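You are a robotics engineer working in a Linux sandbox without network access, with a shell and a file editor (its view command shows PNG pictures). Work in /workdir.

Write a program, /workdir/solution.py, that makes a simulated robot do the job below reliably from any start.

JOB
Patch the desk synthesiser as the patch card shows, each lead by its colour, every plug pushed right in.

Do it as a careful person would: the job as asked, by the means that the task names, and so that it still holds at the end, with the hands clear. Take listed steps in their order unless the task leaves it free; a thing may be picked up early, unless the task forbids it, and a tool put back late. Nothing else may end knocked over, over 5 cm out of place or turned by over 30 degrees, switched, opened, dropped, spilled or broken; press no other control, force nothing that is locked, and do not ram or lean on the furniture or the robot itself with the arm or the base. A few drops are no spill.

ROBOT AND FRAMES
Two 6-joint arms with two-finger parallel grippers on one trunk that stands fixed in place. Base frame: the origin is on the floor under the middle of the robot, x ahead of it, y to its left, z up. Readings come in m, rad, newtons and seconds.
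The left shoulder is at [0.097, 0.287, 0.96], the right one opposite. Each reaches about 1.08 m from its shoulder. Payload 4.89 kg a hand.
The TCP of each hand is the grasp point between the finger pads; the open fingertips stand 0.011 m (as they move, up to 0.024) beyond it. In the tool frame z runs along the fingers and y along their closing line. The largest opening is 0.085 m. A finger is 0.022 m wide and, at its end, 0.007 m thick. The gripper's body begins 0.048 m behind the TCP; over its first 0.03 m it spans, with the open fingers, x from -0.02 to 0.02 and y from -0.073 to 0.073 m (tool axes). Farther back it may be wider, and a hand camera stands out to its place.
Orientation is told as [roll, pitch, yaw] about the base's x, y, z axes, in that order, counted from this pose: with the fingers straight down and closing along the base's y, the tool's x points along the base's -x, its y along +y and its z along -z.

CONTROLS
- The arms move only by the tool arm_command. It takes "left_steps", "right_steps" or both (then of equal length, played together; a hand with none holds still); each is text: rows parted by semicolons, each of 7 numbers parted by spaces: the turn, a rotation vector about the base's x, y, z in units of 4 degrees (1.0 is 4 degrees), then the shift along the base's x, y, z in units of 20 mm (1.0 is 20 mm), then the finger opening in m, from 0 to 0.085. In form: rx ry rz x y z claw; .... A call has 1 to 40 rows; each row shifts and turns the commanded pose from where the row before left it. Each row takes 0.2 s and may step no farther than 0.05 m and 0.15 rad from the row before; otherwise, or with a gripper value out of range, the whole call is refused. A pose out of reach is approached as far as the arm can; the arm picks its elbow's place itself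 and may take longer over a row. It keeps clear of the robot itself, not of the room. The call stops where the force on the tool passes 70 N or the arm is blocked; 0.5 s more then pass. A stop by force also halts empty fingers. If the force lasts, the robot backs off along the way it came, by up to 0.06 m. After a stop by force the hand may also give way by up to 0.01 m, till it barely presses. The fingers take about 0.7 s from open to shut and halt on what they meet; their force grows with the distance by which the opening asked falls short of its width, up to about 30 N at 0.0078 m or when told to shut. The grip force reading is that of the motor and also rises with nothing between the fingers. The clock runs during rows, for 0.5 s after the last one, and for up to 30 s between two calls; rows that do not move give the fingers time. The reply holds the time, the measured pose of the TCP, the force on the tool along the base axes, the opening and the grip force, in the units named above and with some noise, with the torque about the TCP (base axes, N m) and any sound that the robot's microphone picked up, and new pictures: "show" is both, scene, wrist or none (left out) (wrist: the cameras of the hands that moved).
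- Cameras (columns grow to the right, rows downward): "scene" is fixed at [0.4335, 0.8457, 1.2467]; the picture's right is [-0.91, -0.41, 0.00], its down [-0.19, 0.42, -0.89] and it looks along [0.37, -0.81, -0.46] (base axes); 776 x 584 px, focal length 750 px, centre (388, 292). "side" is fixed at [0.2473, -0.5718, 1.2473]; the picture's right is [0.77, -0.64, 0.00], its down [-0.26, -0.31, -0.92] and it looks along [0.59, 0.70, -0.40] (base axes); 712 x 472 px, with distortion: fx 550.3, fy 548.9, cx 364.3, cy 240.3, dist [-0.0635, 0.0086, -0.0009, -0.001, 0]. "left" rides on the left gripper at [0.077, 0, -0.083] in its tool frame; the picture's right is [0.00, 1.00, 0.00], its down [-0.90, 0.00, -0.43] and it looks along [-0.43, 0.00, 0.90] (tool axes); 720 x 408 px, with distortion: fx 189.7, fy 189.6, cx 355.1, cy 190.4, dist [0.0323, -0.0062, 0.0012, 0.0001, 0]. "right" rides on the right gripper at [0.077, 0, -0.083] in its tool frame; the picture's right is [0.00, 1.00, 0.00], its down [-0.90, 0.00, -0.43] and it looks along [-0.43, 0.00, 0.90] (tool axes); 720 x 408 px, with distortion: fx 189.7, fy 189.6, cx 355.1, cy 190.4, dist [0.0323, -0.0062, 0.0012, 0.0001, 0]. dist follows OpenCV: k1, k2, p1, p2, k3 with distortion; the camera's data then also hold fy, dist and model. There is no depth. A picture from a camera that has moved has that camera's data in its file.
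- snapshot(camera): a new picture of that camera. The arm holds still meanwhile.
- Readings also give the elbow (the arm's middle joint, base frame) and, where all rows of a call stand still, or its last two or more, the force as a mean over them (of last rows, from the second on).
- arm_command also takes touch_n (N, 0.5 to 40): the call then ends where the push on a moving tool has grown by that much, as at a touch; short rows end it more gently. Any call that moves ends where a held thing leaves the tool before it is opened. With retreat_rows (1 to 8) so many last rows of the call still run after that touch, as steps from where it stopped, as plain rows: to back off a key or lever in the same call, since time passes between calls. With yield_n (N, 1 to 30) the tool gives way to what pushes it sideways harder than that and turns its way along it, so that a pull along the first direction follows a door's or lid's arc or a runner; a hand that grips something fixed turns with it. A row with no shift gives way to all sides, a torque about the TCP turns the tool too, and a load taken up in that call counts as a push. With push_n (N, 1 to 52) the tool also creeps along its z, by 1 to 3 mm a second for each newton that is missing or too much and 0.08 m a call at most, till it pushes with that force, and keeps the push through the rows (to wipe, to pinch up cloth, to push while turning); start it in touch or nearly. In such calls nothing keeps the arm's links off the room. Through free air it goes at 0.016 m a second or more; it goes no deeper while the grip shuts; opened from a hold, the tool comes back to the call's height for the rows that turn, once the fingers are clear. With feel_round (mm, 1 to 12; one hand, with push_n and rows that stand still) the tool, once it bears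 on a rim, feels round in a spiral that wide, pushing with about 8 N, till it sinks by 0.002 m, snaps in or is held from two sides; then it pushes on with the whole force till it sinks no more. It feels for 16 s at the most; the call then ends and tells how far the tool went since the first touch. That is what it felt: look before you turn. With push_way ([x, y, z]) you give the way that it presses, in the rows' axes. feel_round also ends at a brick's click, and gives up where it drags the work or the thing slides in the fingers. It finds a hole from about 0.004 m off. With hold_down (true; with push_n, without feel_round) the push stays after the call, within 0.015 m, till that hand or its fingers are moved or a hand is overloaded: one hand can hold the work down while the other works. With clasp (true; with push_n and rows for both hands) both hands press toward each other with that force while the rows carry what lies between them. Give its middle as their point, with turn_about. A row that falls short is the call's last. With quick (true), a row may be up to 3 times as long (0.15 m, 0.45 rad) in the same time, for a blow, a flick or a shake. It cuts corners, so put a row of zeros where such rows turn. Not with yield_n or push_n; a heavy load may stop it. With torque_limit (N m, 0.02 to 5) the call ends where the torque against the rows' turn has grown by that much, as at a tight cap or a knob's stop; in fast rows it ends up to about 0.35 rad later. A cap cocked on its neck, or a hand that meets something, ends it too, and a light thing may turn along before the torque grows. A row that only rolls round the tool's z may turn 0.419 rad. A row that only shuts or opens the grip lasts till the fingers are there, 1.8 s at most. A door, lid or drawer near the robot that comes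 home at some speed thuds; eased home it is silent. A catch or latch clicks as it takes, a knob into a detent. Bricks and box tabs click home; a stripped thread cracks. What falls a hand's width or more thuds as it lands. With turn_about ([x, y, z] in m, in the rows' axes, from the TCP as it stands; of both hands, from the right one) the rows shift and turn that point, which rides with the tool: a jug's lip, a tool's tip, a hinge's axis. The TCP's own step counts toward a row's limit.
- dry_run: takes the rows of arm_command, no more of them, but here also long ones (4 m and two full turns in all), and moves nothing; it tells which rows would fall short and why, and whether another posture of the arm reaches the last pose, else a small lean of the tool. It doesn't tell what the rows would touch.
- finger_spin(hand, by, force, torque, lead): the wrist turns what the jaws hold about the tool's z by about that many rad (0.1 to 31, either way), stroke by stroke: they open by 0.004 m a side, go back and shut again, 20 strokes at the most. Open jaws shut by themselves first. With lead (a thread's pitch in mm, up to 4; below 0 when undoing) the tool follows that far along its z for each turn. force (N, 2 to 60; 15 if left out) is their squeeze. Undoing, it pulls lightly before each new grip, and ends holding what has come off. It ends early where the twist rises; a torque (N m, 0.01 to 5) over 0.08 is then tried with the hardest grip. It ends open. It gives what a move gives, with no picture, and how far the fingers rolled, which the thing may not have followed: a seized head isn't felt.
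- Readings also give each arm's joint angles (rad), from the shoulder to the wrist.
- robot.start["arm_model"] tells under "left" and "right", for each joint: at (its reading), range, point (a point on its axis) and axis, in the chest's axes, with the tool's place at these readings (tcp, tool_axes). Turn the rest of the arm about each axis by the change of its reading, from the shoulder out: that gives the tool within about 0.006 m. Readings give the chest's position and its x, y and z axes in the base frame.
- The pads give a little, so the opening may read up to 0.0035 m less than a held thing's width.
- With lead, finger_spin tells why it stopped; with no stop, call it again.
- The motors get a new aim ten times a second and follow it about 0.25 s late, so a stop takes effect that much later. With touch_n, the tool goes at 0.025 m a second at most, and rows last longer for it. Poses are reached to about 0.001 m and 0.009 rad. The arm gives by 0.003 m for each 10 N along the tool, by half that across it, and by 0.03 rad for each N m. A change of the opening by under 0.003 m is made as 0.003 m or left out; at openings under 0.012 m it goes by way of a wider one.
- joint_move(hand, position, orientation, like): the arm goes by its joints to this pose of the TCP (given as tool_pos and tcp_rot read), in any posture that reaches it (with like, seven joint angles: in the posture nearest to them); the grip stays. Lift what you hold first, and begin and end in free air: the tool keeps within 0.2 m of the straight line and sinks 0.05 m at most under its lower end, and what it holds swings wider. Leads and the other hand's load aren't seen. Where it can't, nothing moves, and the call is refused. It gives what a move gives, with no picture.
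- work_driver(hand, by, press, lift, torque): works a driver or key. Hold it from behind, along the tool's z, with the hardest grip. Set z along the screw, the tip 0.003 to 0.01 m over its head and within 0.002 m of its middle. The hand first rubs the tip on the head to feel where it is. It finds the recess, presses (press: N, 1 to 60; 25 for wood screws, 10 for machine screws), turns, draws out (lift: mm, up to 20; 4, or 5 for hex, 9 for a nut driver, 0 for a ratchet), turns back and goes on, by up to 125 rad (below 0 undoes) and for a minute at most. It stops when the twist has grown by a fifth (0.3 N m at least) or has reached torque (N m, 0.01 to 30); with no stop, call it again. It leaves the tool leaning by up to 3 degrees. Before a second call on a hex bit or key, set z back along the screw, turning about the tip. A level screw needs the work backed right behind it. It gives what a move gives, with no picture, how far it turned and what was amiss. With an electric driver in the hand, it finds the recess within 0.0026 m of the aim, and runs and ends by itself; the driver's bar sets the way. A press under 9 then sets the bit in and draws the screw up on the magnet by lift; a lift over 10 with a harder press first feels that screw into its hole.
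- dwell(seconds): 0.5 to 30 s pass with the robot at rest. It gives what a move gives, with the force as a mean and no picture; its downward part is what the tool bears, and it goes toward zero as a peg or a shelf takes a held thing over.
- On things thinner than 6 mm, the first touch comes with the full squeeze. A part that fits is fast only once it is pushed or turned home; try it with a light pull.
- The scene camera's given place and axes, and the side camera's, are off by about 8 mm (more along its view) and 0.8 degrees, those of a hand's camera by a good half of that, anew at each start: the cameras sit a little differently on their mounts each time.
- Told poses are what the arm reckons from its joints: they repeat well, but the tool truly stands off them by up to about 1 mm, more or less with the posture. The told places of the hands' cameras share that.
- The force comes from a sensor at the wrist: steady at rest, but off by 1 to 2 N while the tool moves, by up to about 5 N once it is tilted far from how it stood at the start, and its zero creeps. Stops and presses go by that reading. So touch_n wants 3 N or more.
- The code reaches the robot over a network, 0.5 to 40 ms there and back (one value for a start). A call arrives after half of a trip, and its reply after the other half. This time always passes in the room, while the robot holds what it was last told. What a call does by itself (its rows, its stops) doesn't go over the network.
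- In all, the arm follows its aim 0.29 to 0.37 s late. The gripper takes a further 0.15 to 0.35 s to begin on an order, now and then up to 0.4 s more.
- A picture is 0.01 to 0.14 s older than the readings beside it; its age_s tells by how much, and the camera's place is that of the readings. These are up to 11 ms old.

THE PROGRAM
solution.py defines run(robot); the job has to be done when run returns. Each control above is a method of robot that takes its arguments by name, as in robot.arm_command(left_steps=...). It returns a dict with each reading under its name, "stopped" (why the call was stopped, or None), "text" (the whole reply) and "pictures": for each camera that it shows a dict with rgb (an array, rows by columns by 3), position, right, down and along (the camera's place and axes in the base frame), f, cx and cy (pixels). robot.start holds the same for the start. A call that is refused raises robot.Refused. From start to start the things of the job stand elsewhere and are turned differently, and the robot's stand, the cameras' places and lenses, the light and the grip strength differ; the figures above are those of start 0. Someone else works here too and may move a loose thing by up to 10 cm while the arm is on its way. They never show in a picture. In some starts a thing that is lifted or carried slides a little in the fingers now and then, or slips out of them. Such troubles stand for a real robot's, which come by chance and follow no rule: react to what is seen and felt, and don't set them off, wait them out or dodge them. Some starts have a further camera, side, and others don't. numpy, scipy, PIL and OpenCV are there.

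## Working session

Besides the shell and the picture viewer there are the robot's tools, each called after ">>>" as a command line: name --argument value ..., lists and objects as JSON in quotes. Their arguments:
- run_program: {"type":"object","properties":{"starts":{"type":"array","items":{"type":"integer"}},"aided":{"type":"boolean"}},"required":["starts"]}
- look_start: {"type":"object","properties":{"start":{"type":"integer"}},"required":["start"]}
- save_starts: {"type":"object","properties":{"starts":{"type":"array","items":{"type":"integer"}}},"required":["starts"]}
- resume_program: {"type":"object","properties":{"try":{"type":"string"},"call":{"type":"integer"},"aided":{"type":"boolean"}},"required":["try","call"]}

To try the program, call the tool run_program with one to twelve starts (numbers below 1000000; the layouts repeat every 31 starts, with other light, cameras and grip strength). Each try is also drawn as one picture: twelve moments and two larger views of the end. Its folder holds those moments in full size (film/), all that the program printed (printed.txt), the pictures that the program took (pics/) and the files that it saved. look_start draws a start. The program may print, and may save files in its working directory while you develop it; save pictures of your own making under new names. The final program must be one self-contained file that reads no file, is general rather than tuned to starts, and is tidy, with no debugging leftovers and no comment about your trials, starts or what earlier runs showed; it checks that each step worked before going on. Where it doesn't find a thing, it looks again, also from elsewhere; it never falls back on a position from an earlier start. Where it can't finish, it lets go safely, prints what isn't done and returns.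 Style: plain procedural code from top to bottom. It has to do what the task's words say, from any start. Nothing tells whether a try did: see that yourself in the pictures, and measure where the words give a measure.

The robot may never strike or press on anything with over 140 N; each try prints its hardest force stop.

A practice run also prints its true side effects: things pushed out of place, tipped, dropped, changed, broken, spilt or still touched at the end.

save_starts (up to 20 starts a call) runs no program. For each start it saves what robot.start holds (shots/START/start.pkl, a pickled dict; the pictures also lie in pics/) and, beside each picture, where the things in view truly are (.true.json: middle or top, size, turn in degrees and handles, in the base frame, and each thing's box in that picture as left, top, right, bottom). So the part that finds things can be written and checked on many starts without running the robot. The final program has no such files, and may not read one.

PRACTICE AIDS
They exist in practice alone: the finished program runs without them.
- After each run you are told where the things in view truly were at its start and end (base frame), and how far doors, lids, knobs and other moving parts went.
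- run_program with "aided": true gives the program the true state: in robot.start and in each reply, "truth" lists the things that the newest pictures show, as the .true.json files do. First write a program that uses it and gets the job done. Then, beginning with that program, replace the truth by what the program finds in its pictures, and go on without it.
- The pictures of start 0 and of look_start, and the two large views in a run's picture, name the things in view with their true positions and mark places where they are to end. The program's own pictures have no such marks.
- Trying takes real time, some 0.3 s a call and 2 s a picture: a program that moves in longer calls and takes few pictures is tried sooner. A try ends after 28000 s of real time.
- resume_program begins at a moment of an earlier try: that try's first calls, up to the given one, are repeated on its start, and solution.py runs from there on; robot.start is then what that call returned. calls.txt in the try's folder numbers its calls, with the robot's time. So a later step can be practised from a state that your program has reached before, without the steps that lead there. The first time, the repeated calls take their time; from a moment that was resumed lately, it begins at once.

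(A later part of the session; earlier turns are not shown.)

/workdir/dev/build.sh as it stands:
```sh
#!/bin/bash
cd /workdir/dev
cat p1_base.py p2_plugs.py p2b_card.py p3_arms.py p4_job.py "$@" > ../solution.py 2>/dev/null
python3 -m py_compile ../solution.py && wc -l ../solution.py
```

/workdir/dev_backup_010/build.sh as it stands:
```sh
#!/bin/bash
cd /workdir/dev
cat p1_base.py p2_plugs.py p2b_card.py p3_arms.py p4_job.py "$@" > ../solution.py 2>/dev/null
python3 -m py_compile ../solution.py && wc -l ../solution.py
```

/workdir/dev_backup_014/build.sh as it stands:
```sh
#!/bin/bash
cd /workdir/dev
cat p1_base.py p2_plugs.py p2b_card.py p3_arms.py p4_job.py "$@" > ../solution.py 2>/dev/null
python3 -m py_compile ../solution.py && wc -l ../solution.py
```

>>> run_program --starts '[224,231,232,233,234,235,236,237,238,239,240,241]'

```text
start 224: the program ran to its end; ended at 779 s after 372 calls; force stops 0; side effects: none; picture: runs/021_start224/film.png
truly, at the start (base frame, m): yellow patch lead middle [0.79, 0.276, 0.747]; yellow patch plug middle [0.921, 0.277, 0.75], turned -96.0 degrees; yellow patch plug middle [0.918, 0.246, 0.75], turned -96.0 degrees; green patch lead middle [0.742, -0.391, 0.747]; green patch plug middle [0.872, -0.373, 0.75], turned -89.0 degrees; green patch plug middle [0.872, -0.404, 0.75], turned -89.0 degrees; red patch lead middle [0.797, 0.337, 0.747]; red patch plug middle [0.928, 0.339, 0.75], turned -96.0 degrees; red patch plug middle [0.925, 0.308, 0.75], turned -96.0 degrees; blue patch lead middle [0.784, 0.214, 0.747]; blue patch plug middle [0.915, 0.215, 0.75], turned -96.0 degrees; blue patch plug middle [0.911, 0.185, 0.75], turned -96.0 degrees; white patch lead middle [0.74, -0.307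, 0.747]; white patch plug middle [0.87, -0.289, 0.75], turned -89.0 degrees; white patch plug middle [0.871, -0.32, 0.75], turned -89.0 degrees; right lead tray middle [0.767, -0.349, 0.745], turned -89.0 degrees
truly, at the end (base frame, m): yellow patch lead middle [0.713, 0.046, 0.761]; yellow patch plug middle [0.839, 0.056, 0.78], turned -103.0 degrees; yellow patch plug middle [0.822, -0.023, 0.78], turned -104.0 degrees; green patch lead middle [0.724, 0.051, 0.767]; green patch plug middle [0.853, 0.108, 0.78], turned -103.0 degrees; green patch plug middle [0.815, -0.049, 0.78], turned -104.0 degrees; red patch lead middle [0.727, 0.002, 0.771]; red patch plug middle [0.846, 0.082, 0.78], turned -103.0 degrees; red patch plug middle [0.797, -0.128, 0.78], turned -104.0 degrees; blue patch lead middle [0.716, -0.032, 0.766]; blue patch plug middle [0.834, 0.029, 0.78], turned -103.0 degrees; blue patch plug middle [0.79, -0.154, 0.78], turned -104.0 degrees; white patch lead middle [0.704, -0.006, 0.757]; white patch plug middle [0.827, 0.003, 0.78], turned -104.0 degrees; white patch plug middle [0.809, -0.076, 0.78], turned -104.0 degrees; right lead tray middle [0.767, -0.349, 0.745], turned -89.0 degrees
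fails 0 real 1451

start 231: the program ran to its end; ended at 776 s after 372 calls; force stops 0; side effects: none; picture: runs/021_start231/film.png
truly, at the start (base frame, m): yellow patch lead middle [0.787, 0.325, 0.747]; yellow patch plug middle [0.916, 0.346, 0.75], turned -88.0 degrees; yellow patch plug middle [0.918, 0.315, 0.75], turned -88.0 degrees; green patch lead middle [0.736, -0.311, 0.747]; green patch plug middle [0.868, -0.307, 0.75], turned -95.0 degrees; green patch plug middle [0.865, -0.338, 0.75], turned -95.0 degrees; red patch lead middle [0.784, 0.387, 0.747]; red patch plug middle [0.914, 0.408, 0.75], turned -88.0 degrees; red patch plug middle [0.915, 0.377, 0.75], turned -88.0 degrees; blue patch lead middle [0.789, 0.263, 0.747]; blue patch plug middle [0.919, 0.284, 0.75], turned -88.0 degrees; blue patch plug middle [0.92, 0.253, 0.75], turned -88.0 degrees; white patch lead middle [0.743, -0.227, 0.747]; white patch plug middle [0.875, -0.223, 0.75], turned -95.0 degrees; white patch plug middle [0.872, -0.254, 0.75], turned -95.0 degrees; left lead tray middle [0.813, 0.326, 0.745], turned -88.0 degrees
truly, at the end (base frame, m): yellow patch lead middle [0.719, 0.066, 0.759]; yellow patch plug middle [0.837, 0.111, 0.78], turned -84.0 degrees; yellow patch plug middle [0.843, 0.03, 0.78], turned -86.0 degrees; green patch lead middle [0.728, 0.071, 0.768]; green patch plug middle [0.831, 0.165, 0.78], turned 96.0 degrees; green patch plug middle [0.847, 0.004, 0.78], turned -85.0 degrees; red patch lead middle [0.75, 0.019, 0.768]; red patch plug middle [0.834, 0.138, 0.78], turned -84.0 degrees; red patch plug middle [0.855, -0.077, 0.78], turned -80.0 degrees; blue patch lead middle [0.746, -0.02, 0.76];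 blue patch plug middle [0.838, 0.084, 0.78], turned -84.0 degrees; blue patch plug middle [0.857, -0.104, 0.78], turned -85.0 degrees; white patch lead middle [0.725, 0.018, 0.76]; white patch plug middle [0.842, 0.057, 0.78], turned 100.0 degrees; white patch plug middle [0.85, -0.023, 0.78], turned -85.0 degrees; right lead tray middle [0.767, -0.272, 0.745], turned -95.0 degrees
fails 0 real 1443

start 232: the program ran to its end; ended at 809 s after 380 calls; force stops 0; side effects: none; picture: runs/021_start232/film.png
truly, at the start (base frame, m): yellow patch lead middle [0.837, 0.374, 0.747]; yellow patch plug middle [0.968, 0.382, 0.75], turned -93.0 degrees; yellow patch plug middle [0.966, 0.351, 0.75], turned -93.0 degrees; green patch lead middle [0.797, -0.302, 0.747]; green patch plug middle [0.925, -0.272, 0.75], turned -83.0 degrees; green patch plug middle [0.929, -0.302, 0.75], turned -83.0 degrees; red patch lead middle [0.84, 0.436, 0.747]; red patch plug middle [0.971, 0.444, 0.75], turned -93.0 degrees; red patch plug middle [0.969, 0.413, 0.75], turned -93.0 degrees; blue patch lead middle [0.833, 0.312, 0.747]; blue patch plug middle [0.964, 0.32, 0.75], turned -93.0 degrees; blue patch plug middle [0.963, 0.29, 0.75], turned -93.0 degrees; white patch lead middle [0.787, -0.219, 0.747]; white patch plug middle [0.915, -0.188, 0.75], turned -83.0 degrees; white patch plug middle [0.919, -0.219, 0.75], turned -83.0 degrees; empty can middle [0.41, -0.61, 0.957], turned 180.0 degrees
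truly, at the end (base frame, m): yellow patch lead middle [0.744, 0.072, 0.757]; yellow patch plug middle [0.853, 0.134, 0.78], turned -79.0 degrees; yellow patch plug middle [0.868, 0.055, 0.78], turned -79.0 degrees; green patch lead middle [0.749, 0.083, 0.767]; green patch plug middle [0.843, 0.187, 0.78], turned 102.0 degrees; green patch plug middle [0.873, 0.028, 0.78], turned -80.0 degrees; red patch lead middle [0.773, 0.037, 0.767]; red patch plug middle [0.848, 0.16, 0.78], turned -79.0 degrees; red patch plug middle [0.888, -0.052, 0.78], turned -80.0 degrees; blue patch lead middle [0.773, -0.005, 0.761]; blue patch plug middle [0.858, 0.107, 0.78], turned -79.0 degrees; blue patch plug middle [0.893, -0.078, 0.78], turned -79.0 degrees; white patch lead middle [0.75, 0.029, 0.757]; white patch plug middle [0.863, 0.081, 0.78], turned -79.0 degrees; white patch plug middle [0.878, 0.001, 0.78], turned -80.0 degrees; empty can middle [0.495, -0.61, 0.957], turned 180.0 degrees
fails 0 real 1498

start 233: the program ran to its end; ended at 820 s after 381 calls; force stops 0; side effects: none; picture: runs/021_start233/film.png
truly, at the start (base frame, m): yellow patch lead middle [0.77, 0.324, 0.747]; yellow patch plug middle [0.9, 0.342, 0.75], turned -89.0 degrees; yellow patch plug middle [0.901, 0.311, 0.75], turned -89.0 degrees; green patch lead middle [0.747, -0.331, 0.747]; green patch plug middle [0.877, -0.308, 0.75], turned -87.0 degrees; green patch plug middle [0.878, -0.339, 0.75], turned -87.0 degrees; red patch lead middle [0.77, 0.386, 0.747]; red patch plug middle [0.899, 0.404, 0.75], turned -89.0 degrees; red patch plug middle [0.9, 0.373, 0.75], turned -89.0 degrees; blue patch lead middle [0.771, 0.263, 0.747]; blue patch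 plug middle [0.901, 0.28, 0.75], turned -89.0 degrees; blue patch plug middle [0.902, 0.249, 0.75], turned -89.0 degrees; white patch lead middle [0.743, -0.247, 0.747]; white patch plug middle [0.872, -0.225, 0.75], turned -87.0 degrees; white patch plug middle [0.874, -0.256, 0.75], turned -87.0 degrees; right lead tray middle [0.771, -0.288, 0.745], turned -87.0 degrees
truly, at the end (base frame, m): yellow patch lead middle [0.672, 0.084, 0.76]; yellow patch plug middle [0.797, 0.111, 0.78], turned -94.0 degrees; yellow patch plug middle [0.79, 0.031, 0.78], turned -95.0 degrees; green patch lead middle [0.684, 0.085, 0.768]; green patch plug middle [0.801, 0.165, 0.78], turned -107.0 degrees; green patch plug middle [0.788, 0.004, 0.78], turned -95.0 degrees; red patch lead middle [0.691, 0.041, 0.771]; red patch plug middle [0.799, 0.138, 0.78], turned -94.0 degrees; red patch plug middle [0.781, -0.077, 0.78], turned 85.0 degrees; blue patch lead middle [0.687, 0.004, 0.76]; blue patch plug middle [0.795, 0.085, 0.78], turned -94.0 degrees; blue patch plug middle [0.779, -0.104, 0.78], turned -95.0 degrees; white patch lead middle [0.668, 0.026, 0.765]; white patch plug middle [0.793, 0.058, 0.78], turned -95.0 degrees; white patch plug middle [0.786, -0.023, 0.78], turned -95.0 degrees; right lead tray middle [0.771, -0.288, 0.745], turned -87.0 degrees
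fails 0 real 1565

start 234: the program ran to its end; ended at 826 s after 393 calls; force stops 0; side effects: none; picture: runs/021_start234/film.png
truly, at the start (base frame, m): yellow patch lead middle [0.763, 0.279, 0.747]; yellow patch plug middle [0.894, 0.276, 0.75], turned -98.0 degrees; yellow patch plug middle [0.89, 0.246, 0.75], turned -98.0 degrees; green patch lead middle [0.745, -0.404, 0.747]; green patch plug middle [0.872, -0.371, 0.75], turned -82.0 degrees; green patch plug middle [0.877, -0.401, 0.75], turned -82.0 degrees; red patch lead middle [0.772, 0.341, 0.747]; red patch plug middle [0.903, 0.338, 0.75], turned -98.0 degrees; red patch plug middle [0.898, 0.307, 0.75], turned -98.0 degrees; blue patch lead middle [0.754, 0.218, 0.747]; blue patch plug middle [0.885, 0.215, 0.75], turned -98.0 degrees; blue patch plug middle [0.881, 0.184, 0.75], turned -98.0 degrees; white patch lead middle [0.733, -0.321, 0.747]; white patch plug middle [0.86, -0.287, 0.75], turned -82.0 degrees; white patch plug middle [0.865, -0.318, 0.75], turned -82.0 degrees; left lead tray middle [0.789, 0.276, 0.745], turned -98.0 degrees
truly, at the end (base frame, m): yellow patch lead middle [0.731, 0.032, 0.761]; yellow patch plug middle [0.857, 0.051, 0.78], turned -99.0 degrees; yellow patch plug middle [0.844, -0.029, 0.78], turned 79.0 degrees; green patch lead middle [0.739, 0.038, 0.769]; green patch plug middle [0.865, 0.104, 0.78], turned -100.0 degrees; green patch plug middle [0.839, -0.055, 0.78], turned -100.0 degrees; red patch lead middle [0.748, -0.01, 0.769]; red patch plug middle [0.861, 0.078, 0.78], turned -99.0 degrees; red patch plug middle [0.825, -0.135, 0.78], turned -100.0 degrees; blue patch lead middle [0.74, -0.05, 0.759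]; blue patch plug middle [0.853, 0.024, 0.78], turned -99.0 degrees; blue patch plug middle [0.821, -0.162, 0.78], turned -100.0 degrees; white patch lead middle [0.725, -0.013, 0.756]; white patch plug middle [0.848, -0.002, 0.78], turned -99.0 degrees; white patch plug middle [0.834, -0.082, 0.78], turned -100.0 degrees; right lead tray middle [0.765, -0.359, 0.745], turned -82.0 degrees
fails 0 real 1576

start 235: the program ran to its end; ended at 788 s after 376 calls; force stops 0; side effects: none; picture: runs/021_start235/film.png
truly, at the start (base frame, m): yellow patch lead middle [0.781, 0.315, 0.747]; yellow patch plug middle [0.911, 0.332, 0.75], turned -90.0 degrees; yellow patch plug middle [0.912, 0.301, 0.75], turned -90.0 degrees; green patch lead middle [0.763, -0.33, 0.747]; green patch plug middle [0.894, -0.323, 0.75], turned -93.0 degrees; green patch plug middle [0.892, -0.354, 0.75], turned -93.0 degrees; red patch lead middle [0.781, 0.377, 0.747]; red patch plug middle [0.911, 0.394, 0.75], turned -90.0 degrees; red patch plug middle [0.911, 0.363, 0.75], turned -90.0 degrees; blue patch lead middle [0.782, 0.253, 0.747]; blue patch plug middle [0.912, 0.27, 0.75], turned -90.0 degrees; blue patch plug middle [0.912, 0.239, 0.75], turned -90.0 degrees; white patch lead middle [0.768, -0.246, 0.747]; white patch plug middle [0.899, -0.239, 0.75], turned -93.0 degrees; white patch plug middle [0.897, -0.27, 0.75], turned -93.0 degrees; right lead tray middle [0.792, -0.29, 0.745], turned -93.0 degrees
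truly, at the end (base frame, m): yellow patch lead middle [0.711, 0.053, 0.76]; yellow patch plug middle [0.823, 0.098, 0.78], turned -81.0 degrees; yellow patch plug middle [0.835, 0.018, 0.78], turned 102.0 degrees; green patch lead middle [0.715, 0.053, 0.768]; green patch plug middle [0.814, 0.151, 0.78], turned 99.0 degrees; green patch plug middle [0.839, -0.008, 0.78], turned -82.0 degrees; red patch lead middle [0.736, 0.003, 0.768]; red patch plug middle [0.819, 0.125, 0.78], turned -81.0 degrees; red patch plug middle [0.851, -0.088, 0.78], turned -82.0 degrees; blue patch lead middle [0.736, -0.033, 0.76]; blue patch plug middle [0.827, 0.072, 0.78], turned -81.0 degrees; blue patch plug middle [0.855, -0.115, 0.78], turned 97.0 degrees; white patch lead middle [0.715, -0.006, 0.764]; white patch plug middle [0.831, 0.045, 0.78], turned 100.0 degrees; white patch plug middle [0.842, -0.035, 0.78], turned -81.0 degrees; right lead tray middle [0.792, -0.29, 0.745], turned -93.0 degrees
fails 0 real 1448

start 236: the program ran to its end; ended at 787 s after 375 calls; force stops 0; side effects: none; picture: runs/021_start236/film.png
truly, at the start (base frame, m): yellow patch lead middle [0.751, 0.316, 0.747]; yellow patch plug middle [0.881, 0.333, 0.75], turned -89.0 degrees; yellow patch plug middle [0.882, 0.302, 0.75], turned -89.0 degrees; green patch lead middle [0.749, -0.33, 0.747]; green patch plug middle [0.879, -0.312, 0.75], turned -89.0 degrees; green patch plug middle [0.88, -0.343, 0.75], turned -89.0 degrees; red patch lead middle [0.751, 0.378, 0.747]; red patch plug middle [0.881, 0.395, 0.75], turned -89.0 degrees; red patch plug middle [0.881, 0.364, 0.75], turned -89.0 degrees; blue patch lead middle [0.752, 0.254, 0.747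]; blue patch plug middle [0.882, 0.271, 0.75], turned -89.0 degrees; blue patch plug middle [0.882, 0.24, 0.75], turned -89.0 degrees; white patch lead middle [0.747, -0.246, 0.747]; white patch plug middle [0.878, -0.228, 0.75], turned -89.0 degrees; white patch plug middle [0.878, -0.259, 0.75], turned -89.0 degrees; left lead tray middle [0.778, 0.316, 0.745], turned -89.0 degrees
truly, at the end (base frame, m): yellow patch lead middle [0.713, 0.044, 0.761]; yellow patch plug middle [0.827, 0.092, 0.78], turned -92.0 degrees; yellow patch plug middle [0.823, 0.011, 0.78], turned 108.0 degrees; green patch lead middle [0.722, 0.055, 0.767]; green patch plug middle [0.828, 0.146, 0.78], turned 93.0 degrees; green patch plug middle [0.823, -0.016, 0.78], turned -92.0 degrees; red patch lead middle [0.72, 0.015, 0.775]; red patch plug middle [0.828, 0.119, 0.78], turned -92.0 degrees; red patch plug middle [0.82, -0.097, 0.78], turned 87.0 degrees; blue patch lead middle [0.725, -0.02, 0.757]; blue patch plug middle [0.826, 0.065, 0.78], turned -92.0 degrees; blue patch plug middle [0.819, -0.124, 0.78], turned -93.0 degrees; white patch lead middle [0.702, 0.001, 0.76]; white patch plug middle [0.825, 0.038, 0.78], turned -92.0 degrees; white patch plug middle [0.822, -0.043, 0.78], turned -92.0 degrees; right lead tray middle [0.775, -0.288, 0.745], turned -89.0 degrees
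fails 0 real 1451

start 237: the program ran to its end; ended at 820 s after 391 calls; force stops 0; side effects: none; picture: runs/021_start237/film.png
truly, at the start (base frame, m): yellow patch lead middle [0.81, 0.373, 0.747]; yellow patch plug middle [0.94, 0.39, 0.75], turned -90.0 degrees; yellow patch plug middle [0.94, 0.359, 0.75], turned -90.0 degrees; green patch lead middle [0.746, -0.258, 0.747]; green patch plug middle [0.877, -0.252, 0.75], turned -94.0 degrees; green patch plug middle [0.875, -0.283, 0.75], turned -94.0 degrees; red patch lead middle [0.81, 0.436, 0.747]; red patch plug middle [0.94, 0.452, 0.75], turned -90.0 degrees; red patch plug middle [0.94, 0.42, 0.75], turned -90.0 degrees; blue patch lead middle [0.81, 0.312, 0.747]; blue patch plug middle [0.941, 0.327, 0.75], turned -90.0 degrees; blue patch plug middle [0.941, 0.297, 0.75], turned -90.0 degrees; white patch lead middle [0.751, -0.174, 0.747]; white patch plug middle [0.883, -0.168, 0.75], turned -94.0 degrees; white patch plug middle [0.881, -0.199, 0.75], turned -94.0 degrees; right lead tray middle [0.775, -0.218, 0.745], turned -94.0 degrees
truly, at the end (base frame, m): yellow patch lead middle [0.693, 0.106, 0.765]; yellow patch plug middle [0.81, 0.153, 0.78], turned -86.0 degrees; yellow patch plug middle [0.815, 0.073, 0.78], turned -87.0 degrees; green patch lead middle [0.699, 0.116, 0.772]; green patch plug middle [0.806, 0.207, 0.78], turned 95.0 degrees; green patch plug middle [0.818, 0.046, 0.78], turned -86.0 degrees; red patch lead middle [0.716, 0.065, 0.774]; red patch plug middle [0.808, 0.18, 0.78], turned -86.0 degrees; red patch plug middle [0.824, -0.035, 0.78], turned 93.0 degrees; blue patch lead middle [0.713, 0.031, 0.76]; blue patch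 plug middle [0.811, 0.126, 0.78], turned -86.0 degrees; blue patch plug middle [0.826, -0.062, 0.78], turned 92.0 degrees; white patch lead middle [0.696, 0.055, 0.764]; white patch plug middle [0.814, 0.099, 0.78], turned 95.0 degrees; white patch plug middle [0.82, 0.019, 0.78], turned -86.0 degrees; empty can middle [0.445, -0.61, 0.957], turned 180.0 degrees
fails 0 real 1515

start 238: the program ran to its end; ended at 783 s after 377 calls; force stops 0; side effects: none; picture: runs/021_start238/film.png
truly, at the start (base frame, m): yellow patch lead middle [0.795, 0.374, 0.747]; yellow patch plug middle [0.922, 0.341, 0.75], turned -112.0 degrees; yellow patch plug middle [0.91, 0.312, 0.75], turned -112.0 degrees; green patch lead middle [0.746, -0.333, 0.747]; green patch plug middle [0.876, -0.31, 0.75], turned -87.0 degrees; green patch plug middle [0.878, -0.341, 0.75], turned -87.0 degrees; red patch lead middle [0.818, 0.432, 0.747]; red patch plug middle [0.945, 0.398, 0.75], turned -112.0 degrees; red patch plug middle [0.933, 0.369, 0.75], turned -112.0 degrees; blue patch lead middle [0.772, 0.317, 0.747]; blue patch plug middle [0.899, 0.283, 0.75], turned -112.0 degrees; blue patch plug middle [0.888, 0.254, 0.75], turned -112.0 degrees; white patch lead middle [0.741, -0.249, 0.747]; white patch plug middle [0.871, -0.226, 0.75], turned -87.0 degrees; white patch plug middle [0.873, -0.257, 0.75], turned -87.0 degrees; left lead tray middle [0.82, 0.365, 0.745], turned -112.0 degrees
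truly, at the end (base frame, m): yellow patch lead middle [0.684, 0.11, 0.759]; yellow patch plug middle [0.794, 0.04, 0.78], turned -101.0 degrees; yellow patch plug middle [0.81, 0.12, 0.78], turned -101.0 degrees; green patch lead middle [0.694, 0.111, 0.765]; green patch plug middle [0.821, 0.173, 0.78], turned -102.0 degrees; green patch plug middle [0.789, 0.014, 0.78], turned -102.0 degrees; red patch lead middle [0.696, 0.061, 0.766]; red patch plug middle [0.815, 0.146, 0.78], turned -101.0 degrees; red patch plug middle [0.772, -0.065, 0.78], turned 72.0 degrees; blue patch lead middle [0.688, 0.023, 0.76]; blue patch plug middle [0.805, 0.093, 0.78], turned -101.0 degrees; blue patch plug middle [0.767, -0.092, 0.78], turned -102.0 degrees; white patch lead middle [0.675, 0.056, 0.76]; white patch plug middle [0.799, 0.067, 0.78], turned -105.0 degrees; white patch plug middle [0.784, -0.012, 0.78], turned -102.0 degrees; right lead tray middle [0.77, -0.29, 0.745], turned -87.0 degrees
fails 0 real 1486

start 239: the program ran to its end; ended at 808 s after 389 calls; force stops 0; side effects: none; picture: runs/021_start239/film.png
truly, at the start (base frame, m): yellow patch lead middle [0.785, 0.373, 0.747]; yellow patch plug middle [0.916, 0.381, 0.75], turned -93.0 degrees; yellow patch plug middle [0.914, 0.35, 0.75], turned -93.0 degrees; green patch lead middle [0.748, -0.28, 0.747]; green patch plug middle [0.877, -0.256, 0.75], turned -86.0 degrees; green patch plug middle [0.879, -0.287, 0.75], turned -86.0 degrees; red patch lead middle [0.789, 0.435, 0.747]; red patch plug middle [0.92, 0.443, 0.75], turned -93.0 degrees; red patch plug middle [0.918, 0.411, 0.75], turned -93.0 degrees; blue patch lead middle [0.781, 0.311, 0.747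]; blue patch plug middle [0.912, 0.319, 0.75], turned -93.0 degrees; blue patch plug middle [0.911, 0.288, 0.75], turned -93.0 degrees; white patch lead middle [0.742, -0.196, 0.747]; white patch plug middle [0.871, -0.172, 0.75], turned -86.0 degrees; white patch plug middle [0.873, -0.203, 0.75], turned -86.0 degrees; left lead tray middle [0.811, 0.371, 0.745], turned -93.0 degrees
truly, at the end (base frame, m): yellow patch lead middle [0.699, 0.048, 0.759]; yellow patch plug middle [0.804, 0.12, 0.78], turned -76.0 degrees; yellow patch plug middle [0.825, 0.042, 0.78], turned -76.0 degrees; green patch lead middle [0.704, 0.064, 0.768]; green patch plug middle [0.792, 0.173, 0.78], turned 105.0 degrees; green patch plug middle [0.831, 0.016, 0.78], turned -76.0 degrees; red patch lead middle [0.731, 0.02, 0.767]; red patch plug middle [0.799, 0.147, 0.78], turned -76.0 degrees; red patch plug middle [0.85, -0.063, 0.78], turned -76.0 degrees; blue patch lead middle [0.733, -0.022, 0.762]; blue patch plug middle [0.812, 0.094, 0.78], turned -76.0 degrees; blue patch plug middle [0.855, -0.089, 0.78], turned -77.0 degrees; white patch lead middle [0.709, 0.001, 0.759]; white patch plug middle [0.818, 0.068, 0.78], turned -76.0 degrees; white patch plug middle [0.838, -0.01, 0.78], turned -77.0 degrees; empty can middle [0.445, -0.61, 0.957], turned 180.0 degrees
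fails 0 real 1476

start 240: the program ran to its end; ended at 838 s after 399 calls; force stops 0; side effects: none; picture: runs/021_start240/film.png
truly, at the start (base frame, m): yellow patch lead middle [0.78, 0.308, 0.747]; yellow patch plug middle [0.91, 0.328, 0.75], turned -88.0 degrees; yellow patch plug middle [0.911, 0.297, 0.75], turned -88.0 degrees; green patch lead middle [0.754, -0.338, 0.747]; green patch plug middle [0.879, -0.299, 0.75], turned -79.0 degrees; green patch plug middle [0.885, -0.33, 0.75], turned -79.0 degrees; red patch lead middle [0.778, 0.37, 0.747]; red patch plug middle [0.908, 0.39, 0.75], turned -88.0 degrees; red patch plug middle [0.909, 0.359, 0.75], turned -88.0 degrees; blue patch lead middle [0.782, 0.247, 0.747]; blue patch plug middle [0.912, 0.266, 0.75], turned -88.0 degrees; blue patch plug middle [0.913, 0.235, 0.75], turned -88.0 degrees; white patch lead middle [0.738, -0.256, 0.747]; white patch plug middle [0.864, -0.216, 0.75], turned -79.0 degrees; white patch plug middle [0.869, -0.247, 0.75], turned -79.0 degrees; right lead tray middle [0.772, -0.292, 0.745], turned -79.0 degrees
truly, at the end (base frame, m): yellow patch lead middle [0.705, -0.025, 0.758]; yellow patch plug middle [0.797, 0.06, 0.78], turned -64.0 degrees; yellow patch plug middle [0.832, -0.013, 0.78], turned -64.0 degrees; green patch lead middle [0.709, -0.014, 0.763]; green patch plug middle [0.773, 0.108, 0.78], turned -64.0 degrees; green patch plug middle [0.843, -0.038, 0.78], turned -65.0 degrees; red patch lead middle [0.744, -0.054, 0.765]; red patch plug middle [0.784, 0.084, 0.78], turned -64.0 degrees; red patch plug middle [0.878, -0.111, 0.78], turned -64.0 degrees; blue patch lead middle [0.769, -0.094,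 0.763]; blue patch plug middle [0.808, 0.035, 0.78], turned -64.0 degrees; blue patch plug middle [0.89, -0.135, 0.78], turned -59.0 degrees; white patch lead middle [0.725, -0.07, 0.757]; white patch plug middle [0.82, 0.011, 0.78], turned -64.0 degrees; white patch plug middle [0.855, -0.062, 0.78], turned -65.0 degrees; right lead tray middle [0.772, -0.292, 0.745], turned -79.0 degrees
fails 1 real 1580

start 241: the program ran to its end; ended at 808 s after 382 calls; force stops 0; side effects: none; picture: runs/021_start241/film.png
truly, at the start (base frame, m): yellow patch lead middle [0.855, 0.301, 0.747]; yellow patch plug middle [0.985, 0.292, 0.75], turned -101.0 degrees; yellow patch plug middle [0.98, 0.261, 0.75], turned -101.0 degrees; green patch lead middle [0.81, -0.382, 0.747]; green patch plug middle [0.941, -0.371, 0.75], turned -92.0 degrees; green patch plug middle [0.94, -0.402, 0.75], turned -92.0 degrees; red patch lead middle [0.866, 0.362, 0.747]; red patch plug middle [0.997, 0.353, 0.75], turned -101.0 degrees; red patch plug middle [0.991, 0.322, 0.75], turned -101.0 degrees; blue patch lead middle [0.843, 0.24, 0.747]; blue patch plug middle [0.974, 0.231, 0.75], turned -101.0 degrees; blue patch plug middle [0.968, 0.201, 0.75], turned -101.0 degrees; white patch lead middle [0.813, -0.298, 0.747]; white patch plug middle [0.944, -0.287, 0.75], turned -92.0 degrees; white patch plug middle [0.943, -0.318, 0.75], turned -92.0 degrees
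truly, at the end (base frame, m): yellow patch lead middle [0.721, 0.006, 0.76]; yellow patch plug middle [0.839, 0.058, 0.78], turned -85.0 degrees; yellow patch plug middle [0.845, -0.022, 0.78], turned -85.0 degrees; green patch lead middle [0.729, 0.017, 0.77]; green patch plug middle [0.834, 0.112, 0.78], turned 96.0 degrees; green patch plug middle [0.848, -0.049, 0.78], turned -85.0 degrees; red patch lead middle [0.748, -0.029, 0.771]; red patch plug middle [0.835, 0.085, 0.78], turned -84.0 degrees; red patch plug middle [0.854, -0.13, 0.78], turned -85.0 degrees; blue patch lead middle [0.743, -0.07, 0.764]; blue patch plug middle [0.841, 0.031, 0.78], turned -85.0 degrees; blue patch plug middle [0.857, -0.157, 0.78], turned -85.0 degrees; white patch lead middle [0.724, -0.047, 0.765]; white patch plug middle [0.843, 0.005, 0.78], turned 96.0 degrees; white patch plug middle [0.85, -0.076, 0.78], turned -85.0 degrees; right lead tray middle [0.838, -0.341, 0.745], turned -92.0 degrees
fails 0 real 1504
```

```bash
cd /workdir/dev && python tr.py ../runs/021_start240 2>&1 | cut -c1-220 | head -30; grep -n "plug_in None" ../runs/021_start240/trace.txt; python k22.py 2>&1 | tail -15 | cut -c1-200
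```

```text
== ../runs/021_start240
 o o
blue 3 c28 t52 r57: o P(y0.0 l0.21 r0.00 w24) roll-0.00 [-25.6:1x -23.1:8 -20.7:21 -16.4:18S -16.3:9]
blue 10 c59 t117 r164: o P(y0.7 l0.03 r-0.28 w18) LD o P(y0.7 l0.21 r0.00 w24) rollNONE FAIL LD o P(y-0.3 l0.21 r0.00 w24) roll0.000 [-21.6:4 -18.4:13 -14.3:12S -14.2:3]
white 7 c130 t268 r435: o P(y0.2 l0.21 r0.00 w24) roll0.000 [-22.3:4 -18.9:15 -15.0:13S -15.0:4]
white 4 c160 t328 r556: o P(y-0.2 l0.21 r0.00 w24) roll0.000 [-22.2:4 -19.2:15 -15.4:14S -15.3:6]
yellow 2 c190 t389 r683: o P(y0.0 l0.21 r0.00 w24) roll-0.00 [-23.5:8 -21.1:18 -16.6:20S -16.6:9]
yellow 5 c221 t458 r822: o P(y0.8 l0.21 r0.00 w24) roll-0.10 [-22.7:6 -20.8:15 -16.3:17S -16.3:8]
green 6 c251 t522 r960: o P(y0.2 l0.21 r0.00 w24) roll0.000 [-22.8:6 -18.8:14 -16.4:18S -16.4:5]
green 0 c282 t588 r1089: o P(y-0.7 l0.21 r0.00 w24) roll0.000 [-22.1:3 -17.0:7 -14.8:10S -14.8:5]
red 1 c312 t649 r1222: o P(y0.0 l0.03 r0.28 w18) LD o P(y0.1 l0.21 r0.00 w24) roll-0.10 [-30.4:4x -22.5:3F -22.6:2 -21.8:17 -16.7:17S -16.7:9]
red 9 c362 t758 r1418: o P(y1.0 l0.21 r0.00 w24) roll-0.50 [-22.8:7 -20.7:15 -16.2:17S -16.2:8]
160:    < plug_in None
```

View /workdir/runs/021_start232/film.png

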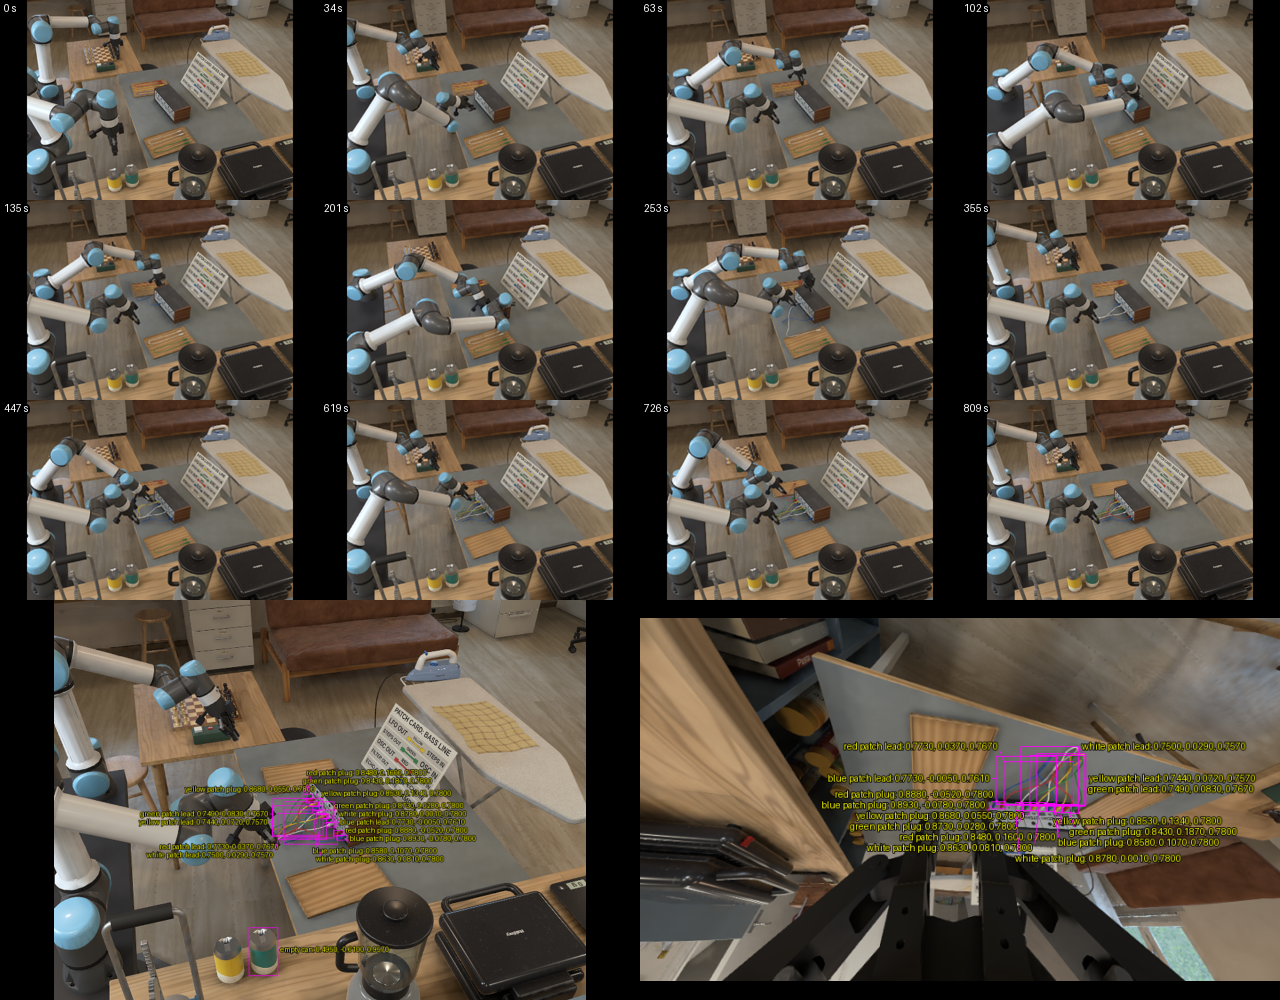

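```bash
cd /workdir/dev && for s in 224 231 232 233 234 235 236 237 238 239 241; do python tr.py ../runs/021_start$s 2>&1 | awk -v s=$s '/^(red|blue|green|white|yellow)/{n++; if ($0 ~ /S/) k++; if ($0 ~ /F /) f++; if ($0 ~ /FAIL/) x++} END{print s, "plugs", n, "snapped", k, "spirals", f+0, "fail", x+0}'; done; find ../runs/020_* ../runs/019_* -name 'v*.pkl' -delete; rm -rf ../dev_backup_021; cp -r ../dev ../dev_backup_021; ./build.sh && md5sum ../solution.py && grep -n "pickle\|open(\|_say\|truth" ../solution.py
```

```text
224 plugs 10 snapped 10 spirals 0 fail 0
231 plugs 10 snapped 10 spirals 0 fail 0
232 plugs 10 snapped 10 spirals 0 fail 0
233 plugs 10 snapped 10 spirals 0 fail 0
234 plugs 10 snapped 10 spirals 1 fail 0
235 plugs 10 snapped 10 spirals 0 fail 0
236 plugs 10 snapped 10 spirals 0 fail 0
237 plugs 10 snapped 10 spirals 0 fail 0
238 plugs 10 snapped 10 spirals 0 fail 0
239 plugs 10 snapped 10 spirals 0 fail 0
241 plugs 10 snapped 10 spirals 2 fail 0
1366 ../solution.py
3a25a539c7a79b3b85d7acd6f9e6643b  ../solution.py
```

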